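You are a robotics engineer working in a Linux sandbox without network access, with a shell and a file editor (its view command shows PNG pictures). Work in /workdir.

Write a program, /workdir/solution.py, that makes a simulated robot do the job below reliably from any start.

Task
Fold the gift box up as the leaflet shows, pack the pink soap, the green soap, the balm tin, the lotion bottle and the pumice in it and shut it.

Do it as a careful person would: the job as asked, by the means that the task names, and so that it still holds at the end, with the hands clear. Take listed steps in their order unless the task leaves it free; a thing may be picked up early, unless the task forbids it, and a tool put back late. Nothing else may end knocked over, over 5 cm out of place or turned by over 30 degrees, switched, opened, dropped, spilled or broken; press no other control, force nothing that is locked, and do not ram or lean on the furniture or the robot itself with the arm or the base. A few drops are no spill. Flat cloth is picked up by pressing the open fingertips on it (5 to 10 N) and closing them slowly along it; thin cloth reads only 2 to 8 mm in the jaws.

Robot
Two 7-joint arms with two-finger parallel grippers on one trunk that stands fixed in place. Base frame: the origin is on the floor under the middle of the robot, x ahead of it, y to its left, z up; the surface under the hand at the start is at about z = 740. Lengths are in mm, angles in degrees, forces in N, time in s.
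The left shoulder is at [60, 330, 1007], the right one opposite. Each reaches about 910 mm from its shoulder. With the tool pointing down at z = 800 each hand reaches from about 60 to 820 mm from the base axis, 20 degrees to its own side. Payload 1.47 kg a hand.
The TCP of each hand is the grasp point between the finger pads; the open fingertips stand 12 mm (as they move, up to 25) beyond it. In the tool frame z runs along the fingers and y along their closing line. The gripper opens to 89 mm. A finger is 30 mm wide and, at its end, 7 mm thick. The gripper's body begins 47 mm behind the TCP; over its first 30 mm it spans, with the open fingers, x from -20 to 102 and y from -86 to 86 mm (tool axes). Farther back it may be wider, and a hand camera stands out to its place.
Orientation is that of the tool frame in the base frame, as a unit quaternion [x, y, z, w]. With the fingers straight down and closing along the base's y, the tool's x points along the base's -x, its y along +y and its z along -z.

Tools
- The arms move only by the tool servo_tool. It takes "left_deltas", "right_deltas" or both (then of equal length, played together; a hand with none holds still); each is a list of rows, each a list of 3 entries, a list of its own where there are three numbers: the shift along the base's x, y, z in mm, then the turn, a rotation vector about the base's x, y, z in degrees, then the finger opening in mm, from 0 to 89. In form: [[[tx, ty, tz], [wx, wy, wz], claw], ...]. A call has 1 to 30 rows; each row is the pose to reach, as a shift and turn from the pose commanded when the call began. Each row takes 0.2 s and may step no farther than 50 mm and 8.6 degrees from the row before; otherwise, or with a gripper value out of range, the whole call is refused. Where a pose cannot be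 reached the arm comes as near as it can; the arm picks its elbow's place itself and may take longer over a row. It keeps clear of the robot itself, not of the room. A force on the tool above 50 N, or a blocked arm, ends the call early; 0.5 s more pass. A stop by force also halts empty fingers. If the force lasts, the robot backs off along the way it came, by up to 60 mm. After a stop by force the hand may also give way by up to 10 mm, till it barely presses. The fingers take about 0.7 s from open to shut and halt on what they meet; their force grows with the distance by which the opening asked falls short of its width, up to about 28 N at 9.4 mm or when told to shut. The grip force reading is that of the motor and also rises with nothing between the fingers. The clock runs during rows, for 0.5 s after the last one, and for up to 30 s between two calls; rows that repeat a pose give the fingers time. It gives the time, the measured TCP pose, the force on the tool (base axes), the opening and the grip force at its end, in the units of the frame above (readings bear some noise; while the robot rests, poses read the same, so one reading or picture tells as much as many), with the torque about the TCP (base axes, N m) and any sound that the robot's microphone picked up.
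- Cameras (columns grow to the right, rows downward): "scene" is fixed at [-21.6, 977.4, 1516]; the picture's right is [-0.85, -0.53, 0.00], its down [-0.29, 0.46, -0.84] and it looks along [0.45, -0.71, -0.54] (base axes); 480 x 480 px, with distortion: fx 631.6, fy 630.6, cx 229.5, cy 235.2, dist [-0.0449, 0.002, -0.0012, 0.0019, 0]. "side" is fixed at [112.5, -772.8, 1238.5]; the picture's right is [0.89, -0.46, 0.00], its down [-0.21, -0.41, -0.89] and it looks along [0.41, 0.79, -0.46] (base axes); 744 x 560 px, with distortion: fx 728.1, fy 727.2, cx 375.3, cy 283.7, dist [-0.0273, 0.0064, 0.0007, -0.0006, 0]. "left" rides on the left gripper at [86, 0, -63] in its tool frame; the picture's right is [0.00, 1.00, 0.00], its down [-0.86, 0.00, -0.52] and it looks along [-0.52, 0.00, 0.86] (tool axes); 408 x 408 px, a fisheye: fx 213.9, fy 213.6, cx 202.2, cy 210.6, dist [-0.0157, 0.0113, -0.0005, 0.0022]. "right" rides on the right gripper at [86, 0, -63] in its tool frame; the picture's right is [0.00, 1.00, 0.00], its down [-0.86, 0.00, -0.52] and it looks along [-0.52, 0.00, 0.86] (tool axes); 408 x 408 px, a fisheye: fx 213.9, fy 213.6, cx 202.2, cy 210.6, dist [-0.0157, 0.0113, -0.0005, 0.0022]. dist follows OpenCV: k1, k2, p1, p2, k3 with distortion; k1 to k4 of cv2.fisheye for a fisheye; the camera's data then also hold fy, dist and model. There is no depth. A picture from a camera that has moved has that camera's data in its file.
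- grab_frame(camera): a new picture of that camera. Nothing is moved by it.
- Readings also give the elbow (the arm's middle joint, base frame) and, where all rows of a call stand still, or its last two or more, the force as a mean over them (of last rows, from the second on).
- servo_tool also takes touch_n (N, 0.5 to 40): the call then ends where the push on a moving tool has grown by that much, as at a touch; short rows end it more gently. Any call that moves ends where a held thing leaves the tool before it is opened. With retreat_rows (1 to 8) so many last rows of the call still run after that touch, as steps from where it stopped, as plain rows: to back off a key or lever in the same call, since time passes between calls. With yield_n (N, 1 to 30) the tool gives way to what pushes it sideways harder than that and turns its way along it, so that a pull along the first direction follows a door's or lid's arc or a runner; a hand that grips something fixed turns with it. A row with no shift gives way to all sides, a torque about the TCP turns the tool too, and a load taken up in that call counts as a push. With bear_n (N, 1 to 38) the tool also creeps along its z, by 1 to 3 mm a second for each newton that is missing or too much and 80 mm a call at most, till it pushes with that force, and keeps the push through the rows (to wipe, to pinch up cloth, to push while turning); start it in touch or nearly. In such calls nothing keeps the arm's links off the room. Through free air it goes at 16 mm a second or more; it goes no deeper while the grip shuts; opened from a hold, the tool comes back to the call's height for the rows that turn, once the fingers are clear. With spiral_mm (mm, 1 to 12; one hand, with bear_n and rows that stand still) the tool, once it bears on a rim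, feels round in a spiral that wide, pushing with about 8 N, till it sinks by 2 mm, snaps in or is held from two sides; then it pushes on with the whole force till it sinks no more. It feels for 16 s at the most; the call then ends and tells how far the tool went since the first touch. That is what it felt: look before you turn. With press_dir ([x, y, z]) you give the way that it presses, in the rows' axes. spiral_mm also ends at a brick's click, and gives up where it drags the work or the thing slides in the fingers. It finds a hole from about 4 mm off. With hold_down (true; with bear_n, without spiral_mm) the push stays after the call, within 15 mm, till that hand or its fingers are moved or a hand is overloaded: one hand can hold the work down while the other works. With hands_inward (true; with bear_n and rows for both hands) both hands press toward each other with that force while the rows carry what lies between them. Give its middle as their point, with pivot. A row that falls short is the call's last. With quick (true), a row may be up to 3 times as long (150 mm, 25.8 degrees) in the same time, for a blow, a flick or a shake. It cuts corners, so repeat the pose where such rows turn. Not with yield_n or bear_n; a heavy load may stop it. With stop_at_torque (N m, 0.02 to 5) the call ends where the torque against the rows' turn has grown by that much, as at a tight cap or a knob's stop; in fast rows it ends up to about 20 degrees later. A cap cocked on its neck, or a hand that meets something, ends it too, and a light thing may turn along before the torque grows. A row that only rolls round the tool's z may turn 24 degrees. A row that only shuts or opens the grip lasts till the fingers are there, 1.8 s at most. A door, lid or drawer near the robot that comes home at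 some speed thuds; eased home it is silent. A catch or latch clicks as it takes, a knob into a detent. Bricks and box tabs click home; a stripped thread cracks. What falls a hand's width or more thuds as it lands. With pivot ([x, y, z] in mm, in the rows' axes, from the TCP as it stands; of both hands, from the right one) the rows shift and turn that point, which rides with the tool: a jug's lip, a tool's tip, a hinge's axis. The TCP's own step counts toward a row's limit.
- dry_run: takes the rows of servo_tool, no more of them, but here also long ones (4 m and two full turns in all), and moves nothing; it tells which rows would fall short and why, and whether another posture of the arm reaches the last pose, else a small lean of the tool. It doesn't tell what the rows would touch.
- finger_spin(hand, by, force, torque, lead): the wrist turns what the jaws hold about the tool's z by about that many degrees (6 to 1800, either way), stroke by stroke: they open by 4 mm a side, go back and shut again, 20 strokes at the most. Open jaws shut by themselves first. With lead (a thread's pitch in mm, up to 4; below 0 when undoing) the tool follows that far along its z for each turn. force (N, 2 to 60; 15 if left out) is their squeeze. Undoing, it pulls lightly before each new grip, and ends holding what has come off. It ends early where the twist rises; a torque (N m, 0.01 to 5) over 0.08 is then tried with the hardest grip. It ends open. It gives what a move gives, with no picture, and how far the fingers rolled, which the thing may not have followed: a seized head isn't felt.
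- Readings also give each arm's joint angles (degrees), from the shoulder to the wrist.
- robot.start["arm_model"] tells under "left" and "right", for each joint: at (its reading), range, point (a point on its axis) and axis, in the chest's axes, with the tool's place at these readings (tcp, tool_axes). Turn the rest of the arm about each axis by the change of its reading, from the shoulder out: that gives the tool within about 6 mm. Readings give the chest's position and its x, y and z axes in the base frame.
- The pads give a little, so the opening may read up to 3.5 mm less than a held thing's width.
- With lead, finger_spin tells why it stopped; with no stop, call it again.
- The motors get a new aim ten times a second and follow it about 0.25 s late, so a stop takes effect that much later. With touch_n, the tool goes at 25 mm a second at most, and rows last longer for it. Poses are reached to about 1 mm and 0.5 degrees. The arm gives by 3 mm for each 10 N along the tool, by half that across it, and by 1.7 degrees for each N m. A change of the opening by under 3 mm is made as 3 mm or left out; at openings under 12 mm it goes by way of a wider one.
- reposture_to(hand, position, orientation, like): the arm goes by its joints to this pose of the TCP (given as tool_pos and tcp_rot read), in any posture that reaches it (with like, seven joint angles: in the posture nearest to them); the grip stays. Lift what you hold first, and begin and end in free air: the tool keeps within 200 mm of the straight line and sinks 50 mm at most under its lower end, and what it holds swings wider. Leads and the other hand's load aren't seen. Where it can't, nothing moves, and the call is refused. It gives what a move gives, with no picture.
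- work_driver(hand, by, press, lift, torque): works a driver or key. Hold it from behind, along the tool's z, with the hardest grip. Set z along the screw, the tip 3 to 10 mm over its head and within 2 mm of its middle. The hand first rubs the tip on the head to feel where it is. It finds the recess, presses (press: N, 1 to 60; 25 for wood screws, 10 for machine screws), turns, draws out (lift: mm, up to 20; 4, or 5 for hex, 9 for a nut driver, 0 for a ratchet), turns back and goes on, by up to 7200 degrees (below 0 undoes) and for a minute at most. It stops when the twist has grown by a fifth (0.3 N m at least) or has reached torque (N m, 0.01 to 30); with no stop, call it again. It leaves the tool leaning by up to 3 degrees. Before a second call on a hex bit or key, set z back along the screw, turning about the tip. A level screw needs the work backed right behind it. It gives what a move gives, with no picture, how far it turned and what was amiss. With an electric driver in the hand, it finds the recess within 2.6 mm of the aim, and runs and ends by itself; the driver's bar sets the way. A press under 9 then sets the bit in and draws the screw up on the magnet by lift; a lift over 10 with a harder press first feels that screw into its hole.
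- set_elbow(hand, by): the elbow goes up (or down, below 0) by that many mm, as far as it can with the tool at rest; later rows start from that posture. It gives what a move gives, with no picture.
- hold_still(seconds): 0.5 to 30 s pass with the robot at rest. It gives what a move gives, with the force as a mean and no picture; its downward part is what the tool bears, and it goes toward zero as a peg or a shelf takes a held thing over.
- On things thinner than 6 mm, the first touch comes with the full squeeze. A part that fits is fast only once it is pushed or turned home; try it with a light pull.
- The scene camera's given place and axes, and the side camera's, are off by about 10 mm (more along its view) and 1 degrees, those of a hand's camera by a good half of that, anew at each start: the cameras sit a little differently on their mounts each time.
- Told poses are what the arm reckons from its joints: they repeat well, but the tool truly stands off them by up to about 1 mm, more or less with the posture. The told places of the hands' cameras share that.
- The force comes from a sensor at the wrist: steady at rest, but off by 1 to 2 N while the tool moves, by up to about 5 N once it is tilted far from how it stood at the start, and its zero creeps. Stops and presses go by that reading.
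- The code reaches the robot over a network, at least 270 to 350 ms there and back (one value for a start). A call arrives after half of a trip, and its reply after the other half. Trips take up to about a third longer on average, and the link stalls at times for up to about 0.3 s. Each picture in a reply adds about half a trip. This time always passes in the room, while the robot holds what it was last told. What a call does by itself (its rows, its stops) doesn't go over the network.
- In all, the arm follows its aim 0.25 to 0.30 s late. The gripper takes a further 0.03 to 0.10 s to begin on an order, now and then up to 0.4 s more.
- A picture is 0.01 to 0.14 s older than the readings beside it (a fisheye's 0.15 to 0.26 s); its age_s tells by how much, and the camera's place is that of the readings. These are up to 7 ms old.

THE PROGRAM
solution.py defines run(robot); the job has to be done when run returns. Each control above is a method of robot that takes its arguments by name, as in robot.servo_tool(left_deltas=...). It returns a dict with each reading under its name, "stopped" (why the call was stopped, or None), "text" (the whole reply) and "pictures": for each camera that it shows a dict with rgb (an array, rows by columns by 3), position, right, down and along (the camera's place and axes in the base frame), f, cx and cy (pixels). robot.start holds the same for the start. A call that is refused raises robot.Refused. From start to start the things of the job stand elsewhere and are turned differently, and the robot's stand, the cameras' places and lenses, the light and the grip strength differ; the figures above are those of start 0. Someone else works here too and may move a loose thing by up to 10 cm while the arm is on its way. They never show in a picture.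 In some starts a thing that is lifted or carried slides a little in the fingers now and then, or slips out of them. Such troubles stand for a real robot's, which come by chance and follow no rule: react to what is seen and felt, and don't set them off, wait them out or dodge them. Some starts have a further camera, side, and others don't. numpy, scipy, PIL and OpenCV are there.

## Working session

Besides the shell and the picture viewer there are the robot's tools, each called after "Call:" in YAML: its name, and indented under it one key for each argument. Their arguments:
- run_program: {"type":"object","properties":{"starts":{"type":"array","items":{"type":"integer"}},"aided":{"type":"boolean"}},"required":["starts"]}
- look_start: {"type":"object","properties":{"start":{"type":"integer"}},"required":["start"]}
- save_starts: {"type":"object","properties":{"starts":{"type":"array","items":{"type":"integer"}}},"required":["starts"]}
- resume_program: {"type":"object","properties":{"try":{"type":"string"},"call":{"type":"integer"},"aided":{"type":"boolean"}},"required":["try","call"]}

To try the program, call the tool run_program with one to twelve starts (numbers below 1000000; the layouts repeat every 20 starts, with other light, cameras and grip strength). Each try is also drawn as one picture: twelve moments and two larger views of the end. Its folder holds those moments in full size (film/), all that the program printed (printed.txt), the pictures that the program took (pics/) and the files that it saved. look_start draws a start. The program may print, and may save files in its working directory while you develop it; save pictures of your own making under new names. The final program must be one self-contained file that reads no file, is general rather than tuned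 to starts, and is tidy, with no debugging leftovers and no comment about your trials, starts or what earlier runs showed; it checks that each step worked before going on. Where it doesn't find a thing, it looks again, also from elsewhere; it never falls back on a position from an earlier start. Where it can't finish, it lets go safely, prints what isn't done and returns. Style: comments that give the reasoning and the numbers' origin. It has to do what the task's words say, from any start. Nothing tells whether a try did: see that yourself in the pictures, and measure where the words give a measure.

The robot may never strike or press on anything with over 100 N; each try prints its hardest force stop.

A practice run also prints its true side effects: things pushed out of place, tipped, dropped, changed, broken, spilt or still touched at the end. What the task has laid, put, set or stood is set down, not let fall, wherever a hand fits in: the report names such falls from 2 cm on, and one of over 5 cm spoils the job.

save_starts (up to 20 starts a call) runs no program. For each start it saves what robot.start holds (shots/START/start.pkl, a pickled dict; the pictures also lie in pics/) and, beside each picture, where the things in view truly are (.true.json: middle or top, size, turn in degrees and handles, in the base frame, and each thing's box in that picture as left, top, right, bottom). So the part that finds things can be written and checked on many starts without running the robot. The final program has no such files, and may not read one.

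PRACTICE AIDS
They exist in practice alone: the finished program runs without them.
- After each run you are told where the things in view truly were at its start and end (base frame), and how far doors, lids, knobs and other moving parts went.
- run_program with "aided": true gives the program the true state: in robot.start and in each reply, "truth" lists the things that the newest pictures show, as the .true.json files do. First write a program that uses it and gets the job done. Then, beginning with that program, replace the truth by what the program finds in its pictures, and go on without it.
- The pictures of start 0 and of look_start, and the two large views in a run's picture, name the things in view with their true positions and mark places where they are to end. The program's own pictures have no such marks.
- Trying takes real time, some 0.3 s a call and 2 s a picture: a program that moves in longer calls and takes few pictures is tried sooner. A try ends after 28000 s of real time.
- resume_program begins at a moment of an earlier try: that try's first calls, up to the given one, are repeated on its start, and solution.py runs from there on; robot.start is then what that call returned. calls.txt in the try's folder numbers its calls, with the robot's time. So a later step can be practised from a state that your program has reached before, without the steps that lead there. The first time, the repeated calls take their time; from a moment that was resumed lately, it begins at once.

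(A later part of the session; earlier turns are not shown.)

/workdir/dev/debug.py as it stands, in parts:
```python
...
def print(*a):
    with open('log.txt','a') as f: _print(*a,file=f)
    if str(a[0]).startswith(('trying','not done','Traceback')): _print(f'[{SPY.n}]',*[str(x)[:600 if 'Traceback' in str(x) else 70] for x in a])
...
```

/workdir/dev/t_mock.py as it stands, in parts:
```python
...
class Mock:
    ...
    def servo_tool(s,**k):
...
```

Call:
run_program:
  starts: [110,111,113,114,118]
  aided: true

```text
start 110: the program ran to its end; ended at 983 s after 438 calls; force stops 0; side effects: none; picture: runs/081_start110/film.png
truly, at the start (base frame, mm): gift box middle [479.0, 269.0, 741.0], turned -53.0 degrees; pink soap middle [522.0, -214.0, 759.0], turned 21.0 degrees; gift box inside top [481.0, 271.0, 743.0], turned -53.0 degrees; green soap middle [605.0, -96.0, 759.0], turned 21.0 degrees; balm tin middle [636.0, -175.0, 758.0], turned 21.0 degrees; lotion bottle middle [498.0, -137.0, 759.0], turned 21.0 degrees; pumice middle [474.0, -61.0, 759.0], turned 21.0 degrees; gift box front wall middle [401.0, 211.0, 741.0], turned to -0.0 degrees (shut 90.0, open 0.0); gift box wall top middle [379.0, 194.0, 741.0], turned to -0.0 degrees (shut 90.0, open 0.0); gift box inner wall middle [357.0, 178.0, 741.0], turned to -0.0 degrees (shut 90.0, open 0.0); gift box right front ear middle [472.0, 113.0, 741.0], turned to -0.0 degrees (shut 90.0, open 0.0); gift box right side middle [552.0, 173.0, 741.0], turned to 0.0 degrees (shut 90.0, open 0.0); gift box left front ear middle [327.0, 306.0, 741.0], turned to -0.0 degrees (shut 90.0, open 0.0); gift box left side middle [407.0, 366.0, 741.0], turned to 0.0 degrees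 (shut 90.0, open 0.0); gift box back wall middle [558.0, 328.0, 741.0], turned to -0.0 degrees (shut 90.0, open 0.0); gift box fittings board middle [555.0, -105.0, 744.0], turned 21.0 degrees
truly, at the end (base frame, mm): gift box middle [403.0, 261.0, 742.0], turned -97.0 degrees; pink soap middle [522.0, -214.0, 759.0], turned 21.0 degrees; gift box inside top [404.0, 260.0, 743.0], turned -97.0 degrees; green soap middle [605.0, -96.0, 759.0], turned 21.0 degrees; balm tin middle [636.0, -175.0, 758.0], turned 21.0 degrees; lotion bottle middle [498.0, -137.0, 759.0], turned 21.0 degrees; pumice middle [474.0, -61.0, 759.0], turned 21.0 degrees; gift box left side middle [414.0, 357.0, 766.0], turned to 89.5 degrees (shut 90.0, open 0.0); gift box right back ear middle [469.0, 182.0, 766.0], turned to 80.5 degrees (shut 90.0, open 0.0); gift box right side middle [391.0, 164.0, 766.0], turned to 88.8 degrees (shut 90.0, open 0.0); gift box left back ear middle [479.0, 322.0, 766.0], turned to 94.7 degrees (shut 90.0, open 0.0); gift box left front ear middle [340.0, 336.0, 766.0], turned to 89.6 degrees (shut 90.0, open 0.0); gift box wall top middle [332.0, 269.0, 790.0], turned to 81.4 degrees (shut 90.0, open 0.0); gift box right front ear middle [324.0, 202.0, 766.0], turned to 89.6 degrees (shut 90.0, open 0.0); gift box inner wall middle [336.0, 269.0, 767.0], turned to 97.7 degrees (shut 90.0, open 0.0); gift box front wall middle [329.0, 269.0, 766.0], turned to 89.5 degrees (shut 90.0, open 0.0)
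truly, parts that move: gift box front wall turns from 90 (shut) to 0 (open) degrees: -0 at the start, -0.1 to 90.7 on the way, 89.5 at the end; gift box wall top turns from 90 (shut) to 0 (open) degrees: -0 at the start, -0 to 82.9 on the way, 81.4 at the end; gift box inner wall turns from 90 (shut) to 0 (open) degrees: -0 at the start, -0 to 122.9 on the way, 97.7 at the end; gift box right front ear turns from 90 (shut) to 0 (open) degrees: -0 at the start, -8.6 to 158.1 on the way, 89.6 at the end; gift box right side turns from 90 (shut) to 0 (open) degrees: 0 at the start, 0 to 138.7 on the way, 88.8 at the end; gift box left front ear turns from 90 (shut) to 0 (open) degrees: -0 at the start, -6 to 156.7 on the way, 89.6 at the end; gift box left side turns from 90 (shut) to 0 (open) degrees: 0 at the start, 0 to 137.4 on the way, 89.5 at the end; gift box back wall turns from 90 (shut) to 0 (open) degrees: -0 at the start, -0.2 to 0.3 on the way, -0 at the end
[357] trying again: the finger did not meet the table beside the right wing
[380] trying again: the finger did not meet the table beside the right wing
[403] trying again: the finger did not meet the table beside the right wing
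[426] trying again: the finger did not meet the table beside the right wing
[436] not done: right wing, right back ear, back wall, packing, lid (dev: tr

start 111: the program ran to its end; ended at 665 s after 316 calls; force stops 0; side effects: none; picture: runs/081_start111/film.png
truly, at the start (base frame, mm): gift box middle [366.0, 291.0, 741.0], turned -63.0 degrees; pink soap middle [335.0, -36.0, 759.0], turned -73.0 degrees; gift box inside top [367.0, 292.0, 743.0], turned -63.0 degrees; green soap middle [446.0, -128.0, 759.0], turned -73.0 degrees; balm tin middle [364.0, -153.0, 758.0], turned -73.0 degrees; lotion bottle middle [413.0, -18.0, 759.0], turned -73.0 degrees; pumice middle [491.0, 0.0, 759.0], turned -73.0 degrees; gift box right side middle [420.0, 183.0, 741.0], turned to 0.0 degrees (shut 90.0, open 0.0); gift box right back ear middle [507.0, 227.0, 741.0], turned to 0.0 degrees (shut 90.0, open 0.0); gift box right front ear middle [331.0, 138.0, 741.0], turned to -0.0 degrees (shut 90.0, open 0.0); gift box back wall middle [454.0, 335.0, 741.0], turned to -0.0 degrees (shut 90.0, open 0.0); gift box front wall middle [278.0, 247.0, 741.0], turned to -0.0 degrees (shut 90.0, open 0.0); gift box fittings board middle [441.0, -77.0, 744.0], turned -73.0 degrees; gift box wall top middle [254.0, 234.0, 741.0], turned to -0.0 degrees (shut 90.0, open 0.0); gift box right lid wing middle [589.0, 280.0, 741.0], turned to 0.0 degrees (shut 90.0, open 0.0); gift box inner wall middle [230.0, 222.0, 741.0], turned to -0.0 degrees (shut 90.0, open 0.0)
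truly, at the end (base frame, mm): gift box middle [402.0, 269.0, 742.0], turned -74.0 degrees; pink soap middle [335.0, -36.0, 759.0], turned -73.0 degrees; gift box inside top [403.0, 269.0, 743.0], turned -74.0 degrees; green soap middle [446.0, -128.0, 759.0], turned -73.0 degrees; balm tin middle [364.0, -153.0, 758.0], turned -73.0 degrees; lotion bottle middle [413.0, -18.0, 759.0], turned -73.0 degrees; pumice middle [491.0, 0.0, 759.0], turned -73.0 degrees; gift box right side middle [428.0, 175.0, 766.0], turned to 88.8 degrees (shut 90.0, open 0.0); gift box left back ear middle [456.0, 357.0, 766.0], turned to 78.6 degrees (shut 90.0, open 0.0); gift box left side middle [375.0, 362.0, 766.0], turned to 89.8 degrees (shut 90.0, open 0.0); gift box right front ear middle [352.0, 184.0, 766.0], turned to 89.6 degrees (shut 90.0, open 0.0); gift box right back ear middle [492.0, 221.0, 766.0], turned to 82.4 degrees (shut 90.0, open 0.0); gift box wall top middle [333.0, 249.0, 790.0], turned to 77.7 degrees (shut 90.0, open 0.0); gift box inner wall middle [337.0, 250.0, 767.0], turned to 101.2 degrees (shut 90.0, open 0.0); gift box front wall middle [330.0, 248.0, 766.0], turned to 89.5 degrees (shut 90.0, open 0.0); gift box left front ear middle [315.0, 314.0, 766.0], turned to 89.6 degrees (shut 90.0, open 0.0)
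truly, parts that move: gift box right side turns from 90 (shut) to 0 (open) degrees: 0 at the start, 0 to 138.3 on the way, 88.8 at the end; gift box right back ear turns from 90 (shut) to 0 (open) degrees: 0 at the start, -7.8 to 157.5 on the way, 82.4 at the end; gift box right front ear turns from 90 (shut) to 0 (open) degrees: -0 at the start, -7.8 to 156.9 on the way, 89.6 at the end; gift box back wall turns from 90 (shut) to 0 (open) degrees: -0 at the start, -0.4 to 0.4 on the way, -0 at the end; gift box front wall turns from 90 (shut) to 0 (open) degrees: -0 at the start, -0.2 to 90.7 on the way, 89.5 at the end; gift box wall top turns from 90 (shut) to 0 (open) degrees: -0 at the start, -0 to 79.7 on the way, 77.7 at the end; gift box right lid wing turns from 90 (shut) to 0 (open) degrees: 0 at the start, 0 to 0.4 on the way, 0.4 at the end; gift box inner wall turns from 90 (shut) to 0 (open) degrees: -0 at the start, -0 to 126.3 on the way, 101.2 at the end
[267] trying again: stopped in row 8 (right hand): the arm was blocked; the commanded pose
[280] trying again: stopped in row 8 (right hand): the arm was blocked; the commanded pose
[293] trying again: stopped in row 8 (right hand): the arm was blocked; the commanded pose
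[306] trying again: stopped in row 8 (right hand): the arm was blocked; the commanded pose
[314] not done: flap, left wing, left back ear, right wing, right back ear,

start 113: the program ran to its end; ended at 1277 s after 597 calls; force stops 0; side effects: lotion bottle was let fall 2 cm into its place; picture: runs/081_start113/film.png
truly, at the start (base frame, mm): gift box middle [401.0, 265.0, 741.0], turned -78.0 degrees; pink soap middle [374.0, -7.0, 759.0], turned -120.0 degrees; gift box inside top [403.0, 265.0, 743.0], turned -78.0 degrees; green soap middle [384.0, -151.0, 759.0], turned -120.0 degrees; balm tin middle [310.0, -109.0, 758.0], turned -120.0 degrees; lotion bottle middle [441.0, -51.0, 759.0], turned -120.0 degrees; pumice middle [508.0, -94.0, 759.0], turned -120.0 degrees; gift box fittings board middle [417.0, -112.0, 744.0], turned -120.0 degrees; gift box right side middle [426.0, 147.0, 741.0], turned to 0.0 degrees (shut 90.0, open 0.0); gift box front wall middle [305.0, 244.0, 741.0], turned to -0.0 degrees (shut 90.0, open 0.0); gift box back wall middle [497.0, 285.0, 741.0], turned to -0.0 degrees (shut 90.0, open 0.0); gift box right front ear middle [329.0, 126.0, 741.0], turned to -0.0 degrees (shut 90.0, open 0.0); gift box right back ear middle [522.0, 167.0, 741.0], turned to 0.0 degrees (shut 90.0, open 0.0); gift box wall top middle [278.0, 238.0, 741.0], turned to -0.0 degrees (shut 90.0, open 0.0); gift box inner wall middle [252.0, 233.0, 741.0], turned to 0.0 degrees (shut 90.0, open 0.0); gift box left side middle [376.0, 383.0, 741.0], turned to 0.0 degrees (shut 90.0, open 0.0)
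truly, at the end (base frame, mm): gift box middle [313.0, 188.0, 741.0], turned -86.0 degrees; pink soap middle [284.0, 239.0, 753.0], turned 4.0 degrees; gift box inside top [314.0, 188.0, 743.0], turned -86.0 degrees; green soap middle [288.0, 185.0, 753.0], turned 5.0 degrees; balm tin middle [343.0, 237.0, 752.0], turned -40.0 degrees; lotion bottle middle [351.0, 148.0, 753.0], turned -88.0 degrees; pumice middle [292.0, 129.0, 753.0], turned 4.0 degrees; gift box right lid wing middle [321.0, 96.0, 770.0], turned to 87.8 degrees (shut 90.0, open 0.0); gift box left lid wing middle [308.0, 281.0, 770.0], turned to 87.7 degrees (shut 90.0, open 0.0); gift box right side middle [320.0, 92.0, 766.0], turned to 89.9 degrees (shut 90.0, open 0.0); gift box left side middle [306.0, 284.0, 766.0], turned to 89.3 degrees (shut 90.0, open 0.0); gift box left back ear middle [376.0, 263.0, 766.0], turned to 94.4 degrees (shut 90.0, open 0.0); gift box right back ear middle [386.0, 123.0, 766.0], turned to 94.9 degrees (shut 90.0, open 0.0); gift box lid middle [317.0, 188.0, 788.0], turned to 90.4 degrees (shut 90.0, open 0.0); gift box right front ear middle [247.0, 116.0, 766.0], turned to 89.6 degrees (shut 90.0, open 0.0); gift box back wall middle [386.0, 193.0, 766.0], turned to 90.7 degrees (shut 90.0, open 0.0)
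truly, parts that move: gift box right side turns from 90 (shut) to 0 (open) degrees: 0 at the start, 0 to 139 on the way, 89.9 at the end; gift box front wall turns from 90 (shut) to 0 (open) degrees: -0 at the start, -0.2 to 90.7 on the way, 89.5 at the end; gift box back wall turns from 90 (shut) to 0 (open) degrees: -0 at the start, -0.2 to 90.7 on the way, 90.7 at the end; gift box right front ear turns from 90 (shut) to 0 (open) degrees: -0 at the start, -9.3 to 159.2 on the way, 89.6 at the end; gift box right back ear turns from 90 (shut) to 0 (open) degrees: 0 at the start, -9.3 to 168.5 on the way, 94.9 at the end; gift box wall top turns from 90 (shut) to 0 (open) degrees: -0 at the start, -0 to 82 on the way, 80.3 at the end; gift box inner wall turns from 90 (shut) to 0 (open) degrees: 0 at the start, 0 to 123.1 on the way, 98.7 at the end; gift box left side turns from 90 (shut) to 0 (open) degrees: 0 at the start, 0 to 138.9 on the way, 89.3 at the end
[467] trying again: the lotion bottle did not go down into its place
[485] trying again: the lotion bottle did not go down into its place
[519] trying again: the lotion bottle did not go down into its place
[535] trying again: the lotion bottle did not go down into its place

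start 114: the program ran to its end; ended at 1158 s after 527 calls; force stops 0; side effects: none; picture: runs/081_start114/film.png
truly, at the start (base frame, mm): gift box middle [475.0, 157.0, 741.0], turned -17.0 degrees; pink soap middle [526.0, -119.0, 759.0], turned -155.0 degrees; gift box inside top [476.0, 159.0, 743.0], turned -17.0 degrees; green soap middle [452.0, -242.0, 759.0], turned -155.0 degrees; balm tin middle [416.0, -165.0, 758.0], turned -155.0 degrees; lotion bottle middle [556.0, -193.0, 759.0], turned -155.0 degrees; pumice middle [585.0, -268.0, 759.0], turned -155.0 degrees; gift box fittings board middle [501.0, -230.0, 744.0], turned -155.0 degrees; gift box front wall middle [447.0, 63.0, 741.0], turned to -0.0 degrees (shut 90.0, open 0.0); gift box wall top middle [439.0, 37.0, 741.0], turned to -0.0 degrees (shut 90.0, open 0.0); gift box inner wall middle [431.0, 11.0, 741.0], turned to -0.0 degrees (shut 90.0, open 0.0); gift box left side middle [360.0, 192.0, 741.0], turned to 0.0 degrees (shut 90.0, open 0.0); gift box left front ear middle [331.0, 97.0, 741.0], turned to -0.0 degrees (shut 90.0, open 0.0); gift box right side middle [591.0, 122.0, 741.0], turned to 0.0 degrees (shut 90.0, open 0.0); gift box right front ear middle [561.0, 27.0, 741.0], turned to -0.0 degrees (shut 90.0, open 0.0); gift box back wall middle [504.0, 251.0, 741.0], turned to -0.0 degrees (shut 90.0, open 0.0)
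truly, at the end (base frame, mm): gift box middle [344.0, 156.0, 741.0], turned -87.0 degrees; pink soap middle [313.0, 214.0, 753.0], turned 3.0 degrees; gift box inside top [345.0, 156.0, 743.0], turned -87.0 degrees; green soap middle [317.0, 159.0, 753.0], turned 3.0 degrees; balm tin middle [374.0, 209.0, 752.0], turned -62.0 degrees; lotion bottle middle [379.0, 119.0, 753.0], turned -87.0 degrees; pumice middle [321.0, 102.0, 753.0], turned 2.0 degrees; gift box right lid wing middle [350.0, 64.0, 771.0], turned to 87.6 degrees (shut 90.0, open 0.0); gift box left lid wing middle [340.0, 249.0, 771.0], turned to 87.7 degrees (shut 90.0, open 0.0); gift box right side middle [349.0, 59.0, 766.0], turned to 89.2 degrees (shut 90.0, open 0.0); gift box left side middle [338.0, 253.0, 766.0], turned to 89.2 degrees (shut 90.0, open 0.0); gift box left back ear middle [408.0, 230.0, 766.0], turned to 94.4 degrees (shut 90.0, open 0.0); gift box right back ear middle [416.0, 90.0, 766.0], turned to 94.7 degrees (shut 90.0, open 0.0); gift box lid middle [348.0, 156.0, 789.0], turned to 89.6 degrees (shut 90.0, open 0.0); gift box right front ear middle [276.0, 85.0, 766.0], turned to 89.6 degrees (shut 90.0, open 0.0); gift box back wall middle [417.0, 160.0, 766.0], turned to 90.7 degrees (shut 90.0, open 0.0)
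truly, parts that move: gift box front wall turns from 90 (shut) to 0 (open) degrees: -0 at the start, -0.1 to 90.6 on the way, 89.5 at the end; gift box wall top turns from 90 (shut) to 0 (open) degrees: -0 at the start, -0 to 83 on the way, 81.7 at the end; gift box inner wall turns from 90 (shut) to 0 (open) degrees: -0 at the start, -0 to 121.1 on the way, 97.3 at the end; gift box left side turns from 90 (shut) to 0 (open) degrees: 0 at the start, 0 to 139.9 on the way, 89.2 at the end; gift box left front ear turns from 90 (shut) to 0 (open) degrees: -0 at the start, -11.2 to 157.9 on the way, 89.6 at the end; gift box right side turns from 90 (shut) to 0 (open) degrees: 0 at the start, 0 to 139.2 on the way, 89.2 at the end; gift box right front ear turns from 90 (shut) to 0 (open) degrees: -0 at the start, -9.8 to 162.5 on the way, 89.6 at the end; gift box back wall turns from 90 (shut) to 0 (open) degrees: -0 at the start, -0.5 to 90.7 on the way, 90.7 at the end

start 118: the program ran to its end; ended at 1085 s after 517 calls; force stops 0; side effects: none; picture: runs/081_start118/film.png
truly, at the start (base frame, mm): gift box middle [435.0, 225.0, 741.0], turned -37.0 degrees; pink soap middle [509.0, -49.0, 759.0], turned -161.0 degrees; gift box inside top [436.0, 227.0, 743.0], turned -37.0 degrees; green soap middle [421.0, -164.0, 759.0], turned -161.0 degrees; balm tin middle [394.0, -84.0, 758.0], turned -161.0 degrees; lotion bottle middle [530.0, -127.0, 759.0], turned -161.0 degrees; pumice middle [551.0, -204.0, 759.0], turned -161.0 degrees; gift box right back ear middle [590.0, 232.0, 741.0], turned to 0.0 degrees (shut 90.0, open 0.0); gift box right lid wing middle [639.0, 316.0, 741.0], turned to 0.0 degrees (shut 90.0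, open 0.0); gift box back wall middle [494.0, 304.0, 741.0], turned to -0.0 degrees (shut 90.0, open 0.0); gift box right side middle [532.0, 153.0, 741.0], turned to 0.0 degrees (shut 90.0, open 0.0); gift box lid middle [549.0, 379.0, 741.0], turned to 0.0 degrees (shut 90.0, open 0.0); gift box fittings board middle [472.0, -157.0, 744.0], turned -161.0 degrees; gift box lid flap middle [602.0, 450.0, 741.0], turned to 0.0 degrees (shut 90.0, open 0.0); gift box right front ear middle [472.0, 73.0, 741.0], turned to -0.0 degrees (shut 90.0, open 0.0); gift box left back ear middle [397.0, 376.0, 741.0], turned to 0.0 degrees (shut 90.0, open 0.0)
truly, at the end (base frame, mm): gift box middle [338.0, 196.0, 741.0], turned -86.0 degrees; pink soap middle [309.0, 252.0, 753.0], turned 4.0 degrees; gift box inside top [340.0, 196.0, 743.0], turned -86.0 degrees; green soap middle [313.0, 197.0, 753.0], turned 3.0 degrees; balm tin middle [369.0, 249.0, 752.0], turned -68.0 degrees; lotion bottle middle [375.0, 157.0, 753.0], turned -86.0 degrees; pumice middle [317.0, 142.0, 753.0], turned 3.0 degrees; gift box right lid wing middle [346.0, 104.0, 770.0], turned to 87.7 degrees (shut 90.0, open 0.0); gift box right side middle [344.0, 99.0, 766.0], turned to 89.3 degrees (shut 90.0, open 0.0); gift box left lid wing middle [333.0, 289.0, 770.0], turned to 87.7 degrees (shut 90.0, open 0.0); gift box left side middle [331.0, 292.0, 766.0], turned to 89.3 degrees (shut 90.0, open 0.0); gift box left back ear middle [402.0, 270.0, 766.0], turned to 92.7 degrees (shut 90.0, open 0.0); gift box right back ear middle [412.0, 131.0, 766.0], turned to 92.9 degrees (shut 90.0, open 0.0); gift box lid middle [342.0, 196.0, 788.0], turned to 90.5 degrees (shut 90.0, open 0.0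); gift box right front ear middle [272.0, 124.0, 766.0], turned to 89.6 degrees (shut 90.0, open 0.0); gift box back wall middle [412.0, 201.0, 766.0], turned to 90.6 degrees (shut 90.0, open 0.0)
truly, parts that move: gift box right back ear turns from 90 (shut) to 0 (open) degrees: 0 at the start, -10.3 to 165.1 on the way, 92.9 at the end; gift box right lid wing turns from 90 (shut) to 0 (open) degrees: 0 at the start, 0 to 94.4 on the way, 87.7 at the end; gift box back wall turns from 90 (shut) to 0 (open) degrees: -0 at the start, -0.2 to 90.6 on the way, 90.6 at the end; gift box right side turns from 90 (shut) to 0 (open) degrees: 0 at the start, 0 to 139.5 on the way, 89.3 at the end; gift box lid turns from 90 (shut) to 0 (open) degrees: 0 at the start, -0.3 to 90.5 on the way, 90.5 at the end; gift box lid flap turns from 90 (shut) to 0 (open) degrees: 0 at the start, 0 to 172 on the way, 100.5 at the end; gift box right front ear turns from 90 (shut) to 0 (open) degrees: -0 at the start, -10.3 to 159.9 on the way, 89.6 at the end; gift box left back ear turns from 90 (shut) to 0 (open) degrees: 0 at the start, -8.7 to 162.3 on the way, 92.7 at the end
```

```bash
cd /workdir; echo 110; awk '/== group \[.right wing/{f=1} f' runs/081_start110/log.txt | cut -c1-190 | head -42; echo; echo 111; awk '/== group \[.flap/{f=1} f' runs/081_start111/log.txt | cut -c1-210 | head -36; echo; echo 113;  grep -n "lotion bottle did not" -B10 -A2 runs/081_start113/log.txt | cut -c1-170 | head -56
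```

```text
110
[331 715s] == group ['right wing', 'right back ear']
[331 715s]   spare -63
[334 728s]    grip 0 l tip [-97.3  -0.2  23.3] F [ 0.  -1.5  0.5] w 3.0 e2
[336 733s]    grip 34 l tip [-136.    32.1   23. ] F [ 0.2 -1.2  0.4] w 34.0 e1
[344 744s]   see2 538/540 box [412.1 259.8] -97.1 err [-0.6 -2. ] -0.1 fl=106/103 lbe=96/95 lw=44/44 rbe=84/81
[344 744s]   carry_out
[345 758s]   jump left 30 off 120
[350 770s]   hold l tip [-19.3 190.4   9. ] F [ 0.1 -2.5 29.1] w 0.0 e128
[353 773s]   see1 238/238 box [414.8 259.5] -97.0 err [-0.5 -0.3] -0.0 fl=107/103 lbe=96/95 lw=44/44 rbe=84/81
[353 773s]   step right wing right
[354 776s]        r tip [152.5 206.3  10.2] F [0.4 0.8 2.6] w 0.0 e18  rbe=81 lbe=95 lw=44 fl=103
[355 777s]        r tip [152.8 205.7  10.1] F [0.1 0.6 0.3] w 0.0 e18 ['touch_n'] rbe=81 lbe=95 lw=44 fl=103
[356 778s]        r tip [152.3 205.5  10.4] F [-0.1  0.4  0.3] w 0.0 e19 ['touch_n'] rbe=81 lbe=95 lw=44 fl=103
[357 780s]        r tip [152.6 204.9  10.6] F [ 0.1 -0.1 -0.2] w 0.0 e19 ['touch_n'] rbe=81 lbe=95 lw=44 fl=103
trying again: the finger did not meet the table beside the right wing
[357 780s]   at upset l tip [-19.  187.8   9. ] F [ 0.4 -2.5 29.7] w 0.0 e128 | r tip [152.6 204.9  10.6] F [ 0.1 -0.1 -0.2] w 0.0 e19
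[366 793s]   jump left 0 off 73
[367 796s]   see2 534/535 box [409.7 259.7] -97.0 err [-0.6 -1.4] -0.0 fl=106/103 lbe=96/95 lw=44/44 rbe=80/81
[367 796s]   spare -5
[367 796s]   carry_out
[368 810s]   jump left 30 off 107
[373 822s]   hold l tip [-19.1 191.8   8.8] F [ 0.9 -2.8 29.9] w 0.0 e129
[376 825s]   see1 236/236 box [412.9 259.7] -97.0 err [-0.6 -1.1] 0.0 fl=106/103 lbe=96/95 lw=44/44 rbe=80/81
[376 825s]   step right wing right
[377 828s]        r tip [152.4 205.1  10.3] F [ 0.4 -0.2  1.8] w 0.0 e18  rbe=81 lbe=95 lw=44 fl=103
[378 830s]        r tip [152.6 204.5  10.2] F [ 0.2 -0.1 -0.1] w 0.0 e18 ['touch_n'] rbe=81 lbe=95 lw=44 fl=103
[379 831s]        r tip [152.4 205.2  10.4] F [0.1 0.  0. ] w 0.0 e18 ['touch_n'] rbe=81 lbe=95 lw=44 fl=103
[380 832s]        r tip [151.5 205.4  10.4] F [-0.   0.1 -0.1] w 0.0 e18 ['touch_n'] rbe=81 lbe=95 lw=44 fl=103
trying again: the finger did not meet the table beside the right wing
[380 832s]   at upset l tip [-18.6 188.6   8.8] F [ 0.9 -2.7 30.1] w 0.0 e129 | r tip [151.5 205.4  10.4] F [-0.   0.1 -0.1] w 0.0 e18
[389 847s]   jump left 0 off 75
[390 850s]   see2 529/529 box [406.9 260.3] -96.9 err [-0.1 -2.1] 0.1 fl=106/103 lbe=96/95 lw=44/44 rbe=80/81
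[390 850s]   spare -4
[390 850s]   carry_out
[391 869s]   jump left 30 off 108
[396 880s]   hold l tip [-18.5 191.5   8.8] F [ 1.5 -2.5 29.8] w 0.0 e125
[399 884s]   see1 229/229 box [408.7 260.3] -96.9 err [-0.2 -1.3] 0.1 fl=106/103 lbe=96/95 lw=44/44 rbe=80/81
[399 884s]   step right wing right
[400 887s]        r tip [152.4 205.   10.3] F [ 1.5 -0.6  2.2] w 0.0 e19  rbe=81 lbe=95 lw=44 fl=103
[401 888s]        r tip [152.6 204.4  10.2] F [0.3 0.5 0.4] w 0.0 e19 ['touch_n'] rbe=81 lbe=95 lw=44 fl=103
[402 889s]        r tip [152.4 204.6  10.4] F [ 0.2  0.4 -0.1] w 0.0 e19 ['touch_n'] rbe=81 lbe=95 lw=44 fl=103
[403 891s]        r tip [152.4 204.9  10.3] F [ 0.3  0.2 -0.2] w 0.0 e18 ['touch_n'] rbe=81 lbe=95 lw=44 fl=103

111
[248 536s] == group ['flap', 'left wing', 'left back ear']
[248 536s]   spare -4
[251 552s]    grip 0 l tip [-96.9  -0.5  22.9] F [ 0.4 -0.2 -0.3] w 2.8 e26
[253 557s]    grip 34 l tip [-137.9  -64.1   22.5] F [ 0.1 -0.2 -0.2] w 34.0 e63
[261 568s]   jump left 0 off 77
[262 572s]   see2 578/581 box [390.7 258.7] -74.8 err [ 0.9 -1.6] 0.2 lbe=81/79 rbe=84/82
[262 572s]   carry_out
   ~[267] stopped in row 8 (right hand): the arm was blocked; the commanded pose is now the measured one []
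trying again: stopped in row 8 (right hand): the arm was blocked; the commanded pose is now the measured one
[267 584s]   at upset l tip [-120.8   73.6  169.3] F [-0.1 -0.7 -0.8] w 0.0 e2 | r tip [ 39.  174.4  10.1] F [ 0.7 -2.6 -0.2] w 0.0 e5
[275 594s]   see2 570/573 box [393.5 260.6] -74.6 err [ 0.9 -1.8] 0.4 fl=6/0 lbe=80/79 rbe=85/82
[275 594s]   spare 26
[275 594s]   carry_out
   ~[280] stopped in row 8 (right hand): the arm was blocked; the commanded pose is now the measured one []
trying again: stopped in row 8 (right hand): the arm was blocked; the commanded pose is now the measured one
[280 607s]   at upset l tip [-119.2   70.4  169.9] F [-0.3 -0.6 -0.7] w 0.0 e1 | r tip [ 38.6 175.   10.2] F [ 0.8 -2.2 -0.6] w 0.0 e6
[288 616s]   see2 565/571 box [396.1 263.1] -74.4 err [ 1.6 -1.4] -0.4 fl=6/0 lbe=80/79 rbe=85/82
[288 616s]   spare 22
[288 616s]   carry_out
   ~[293] stopped in row 8 (right hand): the arm was blocked; the commanded pose is now the measured one []
trying again: stopped in row 8 (right hand): the arm was blocked; the commanded pose is now the measured one
[293 629s]   at upset l tip [-119.2   70.5  169.9] F [ 0.1 -0.4 -0.6] w 0.0 e1 | r tip [ 38.7 173.9  10.2] F [ 1.3 -2.4  0.7] w 0.0 e6
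[301 638s]   see2 571/572 box [398. 265.] -74.3 err [ 0.7 -1.2] -0.3 fl=6/0 lbe=80/79 rbe=85/82
[301 638s]   spare 19
[301 638s]   carry_out
   ~[306] stopped in row 8 (right hand): the arm was blocked; the commanded pose is now the measured one []
trying again: stopped in row 8 (right hand): the arm was blocked; the commanded pose is now the measured one
[306 652s]   at upset l tip [-118.9   71.7  170.1] F [-0.2 -0.5 -0.8] w 0.0 e1 | r tip [ 38.2 174.4  10.1] F [ 1.4 -1.8  0.4] w 0.0 e7
[314 661s]   see2 577/581 box [400.3 267.1] -74.1 err [ 1.4 -2.1] -0.1 fl=6/0 lbe=80/79 rbe=85/82
[314 661s]   spare 16
[314 661s]   carry_out
not done: flap, left wing, left back ear, right wing, right back ear, back wall, packing, lid (dev: tries)
[314 661s]   at upset l tip [-119.2   71.8  169.7] F [-0.2 -0.8 -0.8] w 0.0 e1 | r tip [122.6   3.6 169.1] F [ 0.1 -0.7 -0.5] w 0.0 e8
[316 665s] end

113
364-[458 967s]    found lotion bottle score 0.97 base 9.0 [442.  -44.2] 61 [441. -51. 759.] -120.0 0
365-[459 971s]        r tip [248.4  81.8  54.5] F [-0.2 -0.4  0.1] w 56.0 e17  bw=39 rbe=97 rw=52 lbe=93 lw=48 fl=103
366-[460 972s]        r tip [248.5  81.7  54.7] F [-0.2 -0.4  0. ] w 56.0 e17  bw=39 rbe=97 rw=52 lbe=93 lw=48 fl=103
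367-[462 975s]        r tip [249.2  82.3  11.4] F [-0.3 -0.3  0. ] w 56.0 e19 ['touch_n'] bw=39 rbe=97 rw=52 lbe=93 lw=48 fl=103
368-[463 977s]        r tip [249.2  82.4  10.4] F [ 0.4 -0.9  2.2] w 31.9 e19  bw=39 rbe=97 rw=52 lbe=93 lw=48 fl=103
369-[463 977s]    grip 22 r tip [249.2  82.4  10.4] F [ 0.4 -0.9  2.2] w 31.9 e19
370-[464 979s]        r tip [249.8  82.3  43.8] F [-0.2 -0.4 -0.5] w 31.9 e15  bw=39 rbe=97 rw=52 lbe=93 lw=48 fl=103
371-[465 982s]        r tip [34.5 34.9 71. ] F [ 0.1 -0.1 -0.5] w 31.9 e42  bw=39 rbe=97 rw=52 lbe=93 lw=48 fl=103
372-[466 986s]        r tip [34.1 35.2 27. ] F [-0.4 -0.5 -0.4] w 31.9 e46 ['touch_n'] bw=39 rbe=97 rw=52 lbe=93 lw=48 fl=103
373-[467 991s]        r tip [249.7  81.9  35.4] F [-0.2 -0.5 -0.4] w 31.9 e18  bw=39 rbe=97 rw=52 lbe=93 lw=48 fl=103
374:trying again: the lotion bottle did not go down into its place
375-[467 991s]   at upset l tip [-319.    79.3  230.3] F [ 0.2 -0.   0.9] w 0.0 e17 | r tip [249.7  81.9  35.4] F [-0.2 -0.5 -0.4] w 31.9 e18
376-[468 994s]        r tip [249.1  81.9  10.5] F [-0.1 -0.5  0.4] w 31.9 e21 ['touch_n'] bw=39 rbe=97 rw=52 lbe=93 lw=48 fl=103
--
386-[476 1008s]    found lotion bottle score 0.97 base 9.0 [441.2 -44.5] 61 [440. -51. 759.] -119.0 0
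387-[477 1012s]        r tip [248.5  82.4  53.5] F [-0.1 -0.4  0. ] w 55.7 e29  bw=39 rbe=97 rw=52 lbe=93 lw=48 fl=103
388-[478 1013s]        r tip [248.3  82.8  53.9] F [-0.2 -0.3  0.2] w 55.7 e29  bw=39 rbe=97 rw=52 lbe=93 lw=48 fl=103
389-[480 1016s]        r tip [248.4  81.7  11.8] F [-0.1 -0.5  0.1] w 55.7 e35 ['touch_n'] bw=39 rbe=97 rw=52 lbe=93 lw=48 fl=103
390-[481 1018s]        r tip [248.5  82.   10.7] F [-0.  -0.2  0.3] w 31.9 e35  bw=39 rbe=97 rw=52 lbe=93 lw=48 fl=103
391-[481 1018s]    grip 22 r tip [248.5  82.   10.7] F [-0.  -0.2  0.3] w 31.9 e35
392-[482 1019s]        r tip [249.1  81.6  44.6] F [-0.1 -0.5 -0.3] w 31.9 e29  bw=39 rbe=97 rw=52 lbe=93 lw=48 fl=103
393-[483 1023s]        r tip [34.  35.6 72.2] F [-0.3 -0.2 -0.5] w 31.9 e60  bw=39 rbe=97 rw=52 lbe=93 lw=48 fl=103
394-[484 1027s]        r tip [34.  35.  26.7] F [-0.3 -0.6 -0.5] w 31.9 e64 ['touch_n'] bw=39 rbe=96 rw=52 lbe=93 lw=48 fl=103
395-[485 1031s]        r tip [249.1  82.2  34.5] F [-0.3 -0.7 -0.7] w 31.9 e32  bw=39 rbe=96 rw=52 lbe=93 lw=48 fl=103
396:trying again: the lotion bottle did not go down into its place
397-[485 1031s]   at upset l tip [-319.5   77.9  230.3] F [ 0.5 -0.   0.8] w 0.0 e17 | r tip [249.1  82.2  34.5] F [-0.3 -0.7 -0.7] w 31.9 e32
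398-[486 1034s]        r tip [248.5  82.1  11. ] F [-0.2 -0.4  0.4] w 31.9 e35 ['touch_n'] bw=39 rbe=96 rw=52 lbe=93 lw=48 fl=103
--
425-[511 1084s]        r tip [314.6  75.3 187.1] F [-0.3 -0.5  0.1] w 88.7 e17  bw=39 rbe=96 rw=52 lbe=93 lw=48 fl=103
426-[512 1084s]    found lotion bottle score 0.97 base 9.0 [441.2 -43.1] 61 [440. -50. 759.] -119.0 0
427-[513 1088s]        r tip [243.5  82.8  54. ] F [-0.  -0.4  0.1] w 56.0 e58  bw=39 rbe=96 rw=52 lbe=93 lw=48 fl=103
428-[514 1090s]        r tip [243.3  83.   12.1] F [-0.2 -0.6  0.1] w 56.0 e70 ['touch_n'] bw=39 rbe=96 rw=52 lbe=93 lw=48 fl=103
429-[515 1092s]        r tip [243.4  83.1  10.9] F [-0.  -0.1  0.4] w 31.9 e70  bw=39 rbe=96 rw=52 lbe=93 lw=48 fl=103
430-[515 1092s]    grip 22 r tip [243.4  83.1  10.9] F [-0.  -0.1  0.4] w 31.9 e70
431-[516 1093s]        r tip [244.   81.8  44.8] F [-0.3 -0.6 -0.5] w 31.9 e59  bw=39 rbe=96 rw=52 lbe=93 lw=48 fl=103
432-[517 1097s]        r tip [34.7 35.7 71.3] F [-0.1 -0.2 -0.2] w 31.9 e96  bw=39 rbe=96 rw=52 lbe=93 lw=48 fl=103
433-[518 1101s]        r tip [33.8 35.  26.8] F [-0.3 -0.3 -0.5] w 31.9 e99 ['touch_n'] bw=39 rbe=96 rw=52 lbe=93 lw=48 fl=103
434-[519 1105s]        r tip [244.2  83.3  34.9] F [-0.  -0.3 -0.4] w 31.9 e60  bw=39 rbe=96 rw=52 lbe=93 lw=48 fl=103
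435:trying again: the lotion bottle did not go down into its place
436-[519 1105s]   at upset l tip [-322.9   78.   230.3] F [ 0.7 -0.2  0.8] w 0.0 e17 | r tip [244.2  83.3  34.9] F [-0.  -0.3 -0.4] w 31.9 e60
437-[520 1108s]        r tip [243.7  83.3  11.4] F [ 0.2 -0.4  0.6] w 31.9 e67 ['touch_n'] bw=39 rbe=96 rw=52 lbe=93 lw=48 fl=103
--
446-[527 1123s]        r tip [312.7  77.1 186.6] F [-0.2 -0.5 -0.1] w 88.7 e24  bw=39 rbe=96 rw=52 lbe=93 lw=48 fl=103
447-[528 1123s]    found lotion bottle score 0.97 base 9.0 [440.6 -44.3] 61 [440. -50. 759.] -119.0 0
448-[529 1127s]        r tip [242.6  82.1  53.7] F [ 0.1 -0.3 -0.1] w 55.7 e80  bw=39 rbe=96 rw=52 lbe=93 lw=48 fl=103
449-[530 1129s]        r tip [242.7  82.7  11.7] F [-0.1 -0.4  0. ] w 55.7 e92 ['touch_n'] bw=39 rbe=96 rw=52 lbe=93 lw=48 fl=103
450-[531 1131s]        r tip [242.8  82.7  10.6] F [ 0.2 -0.2  0.4] w 31.9 e92  bw=39 rbe=96 rw=52 lbe=93 lw=48 fl=103
451-[531 1131s]    grip 22 r tip [242.8  82.7  10.6] F [ 0.2 -0.2  0.4] w 31.9 e92
452-[532 1132s]        r tip [243.5  82.2  45.1] F [ 0.1 -0.2 -0.7] w 31.9 e80  bw=39 rbe=96 rw=52 lbe=93 lw=48 fl=103
453-[533 1136s]        r tip [34.1 35.6 72. ] F [ 0.2 -0.1 -0.5] w 31.9 e117  bw=39 rbe=96 rw=52 lbe=93 lw=48 fl=103
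454-[534 1140s]        r tip [33.5 34.7 26.7] F [-0.1 -0.5 -0.4] w 31.9 e120 ['touch_n'] bw=38 rbe=96 rw=52 lbe=93 lw=48 fl=103
455-[535 1144s]        r tip [243.3  82.4  35.4] F [-0.2 -0.4 -0.5] w 31.9 e84  bw=38 rbe=96 rw=52 lbe=93 lw=48 fl=103
456:trying again: the lotion bottle did not go down into its place
457-[535 1144s]   at upset l tip [-324.5   77.6  230.3] F [ 0.4 -0.   0.7] w 0.0 e17 | r tip [243.3  82.4  35.4] F [-0.2 -0.4 -0.5] w 31.9 e84
458-[536 1147s]        r tip [243.3  82.6  10.9] F [-0.2 -0.4  0.1] w 31.9 e90 ['touch_n'] bw=38 rbe=96 rw=52 lbe=93 lw=48 fl=103
```

```bash
cd /workdir; grep -n "inside" runs/081_start113/log.txt | cut -c1-330 | tail -6; cat > solution.py <<'EOF'
import numpy as np
def run(robot):
    def show(r,tag):
        print(tag,{k[0]+k[-7:]:np.round(r[k],2).tolist() for k in ('right_tool_pos','right_contact_force','right_torque','right_width') if k in r},(r.get('stopped') or '')[:60])
    show(robot.start,'start')
    show(robot.servo_tool(right_deltas=[[[0,0,-z],[0,0,0],22] for z in (2,4,5,5,5)]),'down')
    for c in ('scene','side','right'):
        try: robot.grab_frame(camera=c)
        except robot.Refused as e: print(e)
EOF
```

```text
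383:[473 1002s]    inside {'bal': [-46.0, 33.0], 'pin': [-53.0, -24.0], 'gre': [3.0, -25.0]} {'pin': ([-56.0, -22.0, 13.0], 89), 'gre': ([0.0, -23.0, 13.0], 90), 'bal': ([-48.0, 37.0, 12.0], 46)}
405:[491 1042s]    inside {'bal': [-46.0, 33.0], 'gre': [3.0, -25.0], 'pin': [-53.0, -24.0]} {'pin': ([-56.0, -21.0, 13.0], 89), 'gre': ([0.0, -23.0, 13.0], 90), 'bal': ([-48.0, 36.0, 12.0], 45)}
423:[509 1078s]    inside {'bal': [-47.0, 34.0], 'gre': [1.0, -25.0], 'pin': [-54.0, -24.0], 'pum': [56.0, -23.0]} {'pin': ([-56.0, -21.0, 13.0], 89), 'gre': ([-2.0, -23.0, 13.0], 90), 'bal': ([-49.0, 36.0, 12.0], 45), 'pum': ([54.0, -21.0, 13.0], 89)}
444:[525 1117s]    inside {'bal': [-47.0, 34.0], 'gre': [-0.0, -24.0], 'pin': [-55.0, -24.0], 'pum': [55.0, -23.0]} {'pin': ([-57.0, -21.0, 13.0], 89), 'gre': ([-3.0, -23.0, 13.0], 90), 'bal': ([-49.0, 36.0, 12.0], 45), 'pum': ([54.0, -21.0, 13.0], 88)}
465:[541 1155s]    inside {'bal': [-47.0, 33.0], 'gre': [-0.0, -25.0], 'pin': [-55.0, -23.0], 'pum': [56.0, -22.0]} {'pin': ([-57.0, -21.0, 13.0], 90), 'gre': ([-3.0, -23.0, 13.0], 90), 'bal': ([-49.0, 36.0, 12.0], 46), 'pum': ([54.0, -22.0, 13.0], 89)}
483:[556 1189s]    inside {'bal': [-48.0, 33.0], 'gre': [-1.0, -24.0], 'pin': [-55.0, -23.0], 'lot': [33.0, 35.0], 'pum': [55.0, -22.0]} {'pin': ([-58.0, -21.0, 13.0], 90), 'gre': ([-4.0, -23.0, 13.0], 90), 'bal': ([-50.0, 37.0, 12.0], 46), 'lot': ([39.0, 36.0, 13.0], -3), 'pum': ([53.0, -21.0, 13.0], 89)}
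```

Call:
resume_program:
  try: "081_start113"
  call: 466

```text
start 113: the program ran to its end; ended at 990 s after 4 calls; force stops 0; side effects: gb lotion is still touched; gift box right back ear is still touched; picture: runs/082_start113/film.png
truly, at the start (base frame, mm): gift box middle [401.0, 265.0, 741.0], turned -78.0 degrees; pink soap middle [374.0, -7.0, 759.0], turned -120.0 degrees; gift box inside top [403.0, 265.0, 743.0], turned -78.0 degrees; green soap middle [384.0, -151.0, 759.0], turned -120.0 degrees; balm tin middle [310.0, -109.0, 758.0], turned -120.0 degrees; lotion bottle middle [441.0, -51.0, 759.0], turned -120.0 degrees; pumice middle [508.0, -94.0, 759.0], turned -120.0 degrees; gift box fittings board middle [417.0, -112.0, 744.0], turned -120.0 degrees; gift box right side middle [426.0, 147.0, 741.0], turned to 0.0 degrees (shut 90.0, open 0.0); gift box front wall middle [305.0, 244.0, 741.0], turned to -0.0 degrees (shut 90.0, open 0.0); gift box back wall middle [497.0, 285.0, 741.0], turned to -0.0 degrees (shut 90.0, open 0.0); gift box right front ear middle [329.0, 126.0, 741.0], turned to -0.0 degrees (shut 90.0, open 0.0); gift box right back ear middle [522.0, 167.0, 741.0], turned to 0.0 degrees (shut 90.0, open 0.0); gift box wall top middle [278.0, 238.0, 741.0], turned to -0.0 degrees (shut 90.0, open 0.0); gift box inner wall middle [252.0, 233.0, 741.0], turned to 0.0 degrees (shut 90.0, open 0.0); gift box left side middle [376.0, 383.0, 741.0], turned to 0.0 degrees (shut 90.0, open 0.0)
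truly, at the end (base frame, mm): gift box middle [337.0, 195.0, 741.0], turned -85.0 degrees; pink soap middle [308.0, 246.0, 753.0], turned 5.0 degrees; gift box inside top [339.0, 195.0, 743.0], turned -85.0 degrees; green soap middle [312.0, 191.0, 753.0], turned 6.0 degrees; balm tin middle [366.0, 244.0, 752.0], turned -39.0 degrees; lotion bottle middle [375.0, 158.0, 772.0], turned -84.0 degrees; pumice middle [508.0, -94.0, 759.0], turned -120.0 degrees; gift box right back ear middle [410.0, 131.0, 766.0], turned to 96.0 degrees (shut 90.0, open 0.0); gift box back wall middle [429.0, 203.0, 757.0], turned to 38.8 degrees (shut 90.0, open 0.0); gift box right side middle [345.0, 99.0, 766.0], turned to 89.2 degrees (shut 90.0, open 0.0); gift box inner wall middle [270.0, 190.0, 767.0], turned to 98.7 degrees (shut 90.0, open 0.0); gift box wall top middle [266.0, 190.0, 790.0], turned to 80.4 degrees (shut 90.0, open 0.0); gift box left back ear middle [400.0, 271.0, 766.0], turned to 93.4 degrees (shut 90.0, open 0.0); gift box right front ear middle [272.0, 122.0, 766.0], turned to 89.6 degrees (shut 90.0, open 0.0); gift box front wall middle [263.0, 189.0, 766.0], turned to 89.5 degrees (shut 90.0, open 0.0); gift box left side middle [329.0, 292.0, 766.0], turned to 89.3 degrees (shut 90.0, open 0.0)
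truly, parts that move: gift box right side turns from 90 (shut) to 0 (open) degrees: 0 at the start, 0 to 139 on the way, 89.2 at the end; gift box front wall turns from 90 (shut) to 0 (open) degrees: -0 at the start, -0.2 to 90.7 on the way, 89.5 at the end; gift box back wall turns from 90 (shut) to 0 (open) degrees: -0 at the start, -0.2 to 83.8 on the way, 38.8 at the end; gift box right front ear turns from 90 (shut) to 0 (open) degrees: -0 at the start, -9.3 to 159.2 on the way, 89.6 at the end; gift box right back ear turns from 90 (shut) to 0 (open) degrees: 0 at the start, -9.3 to 168.5 on the way, 96 at the end; gift box wall top turns from 90 (shut) to 0 (open) degrees: -0 at the start, -0 to 82 on the way, 80.4 at the end; gift box inner wall turns from 90 (shut) to 0 (open) degrees: 0 at the start, 0 to 123.1 on the way, 98.7 at the end; gift box left side turns from 90 (shut) to 0 (open) degrees: 0 at the start, 0 to 138.9 on the way, 89.3 at the end
start {'rool_pos': [373.0, 164.5, 791.1], 'rt_force': [-0.5, 0.3, -0.4], 'r_torque': [-0.04, -0.07, 0.01], 'rt_width': 31.9} stopped in row 17 (right hand): the force on the tool change
down {'rool_pos': [372.8, 163.9, 787.3], 'rt_force': [-0.6, 0.7, 0.0], 'r_torque': [-0.02, -0.08, 0.02], 'rt_width': 31.9}
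```

```bash
cd /workdir; python3 - <<'EOF'
import cv2,glob,numpy as np
p=sorted(glob.glob('/workdir/runs/082_start113/pics/*.png'))[-3:]
print(p)
t=[]
for f in p:
    a=cv2.imread(f)
    if 'right' in f: a=a[100:380,60:340]
    t.append(cv2.resize(a,(520,520),interpolation=cv2.INTER_CUBIC))
cv2.imwrite('/workdir/m.png',np.hstack(t))
EOF
```

```text
['/workdir/runs/082_start113/pics/522_scene.png', '/workdir/runs/082_start113/pics/523_side.png', '/workdir/runs/082_start113/pics/524_right.png']
```

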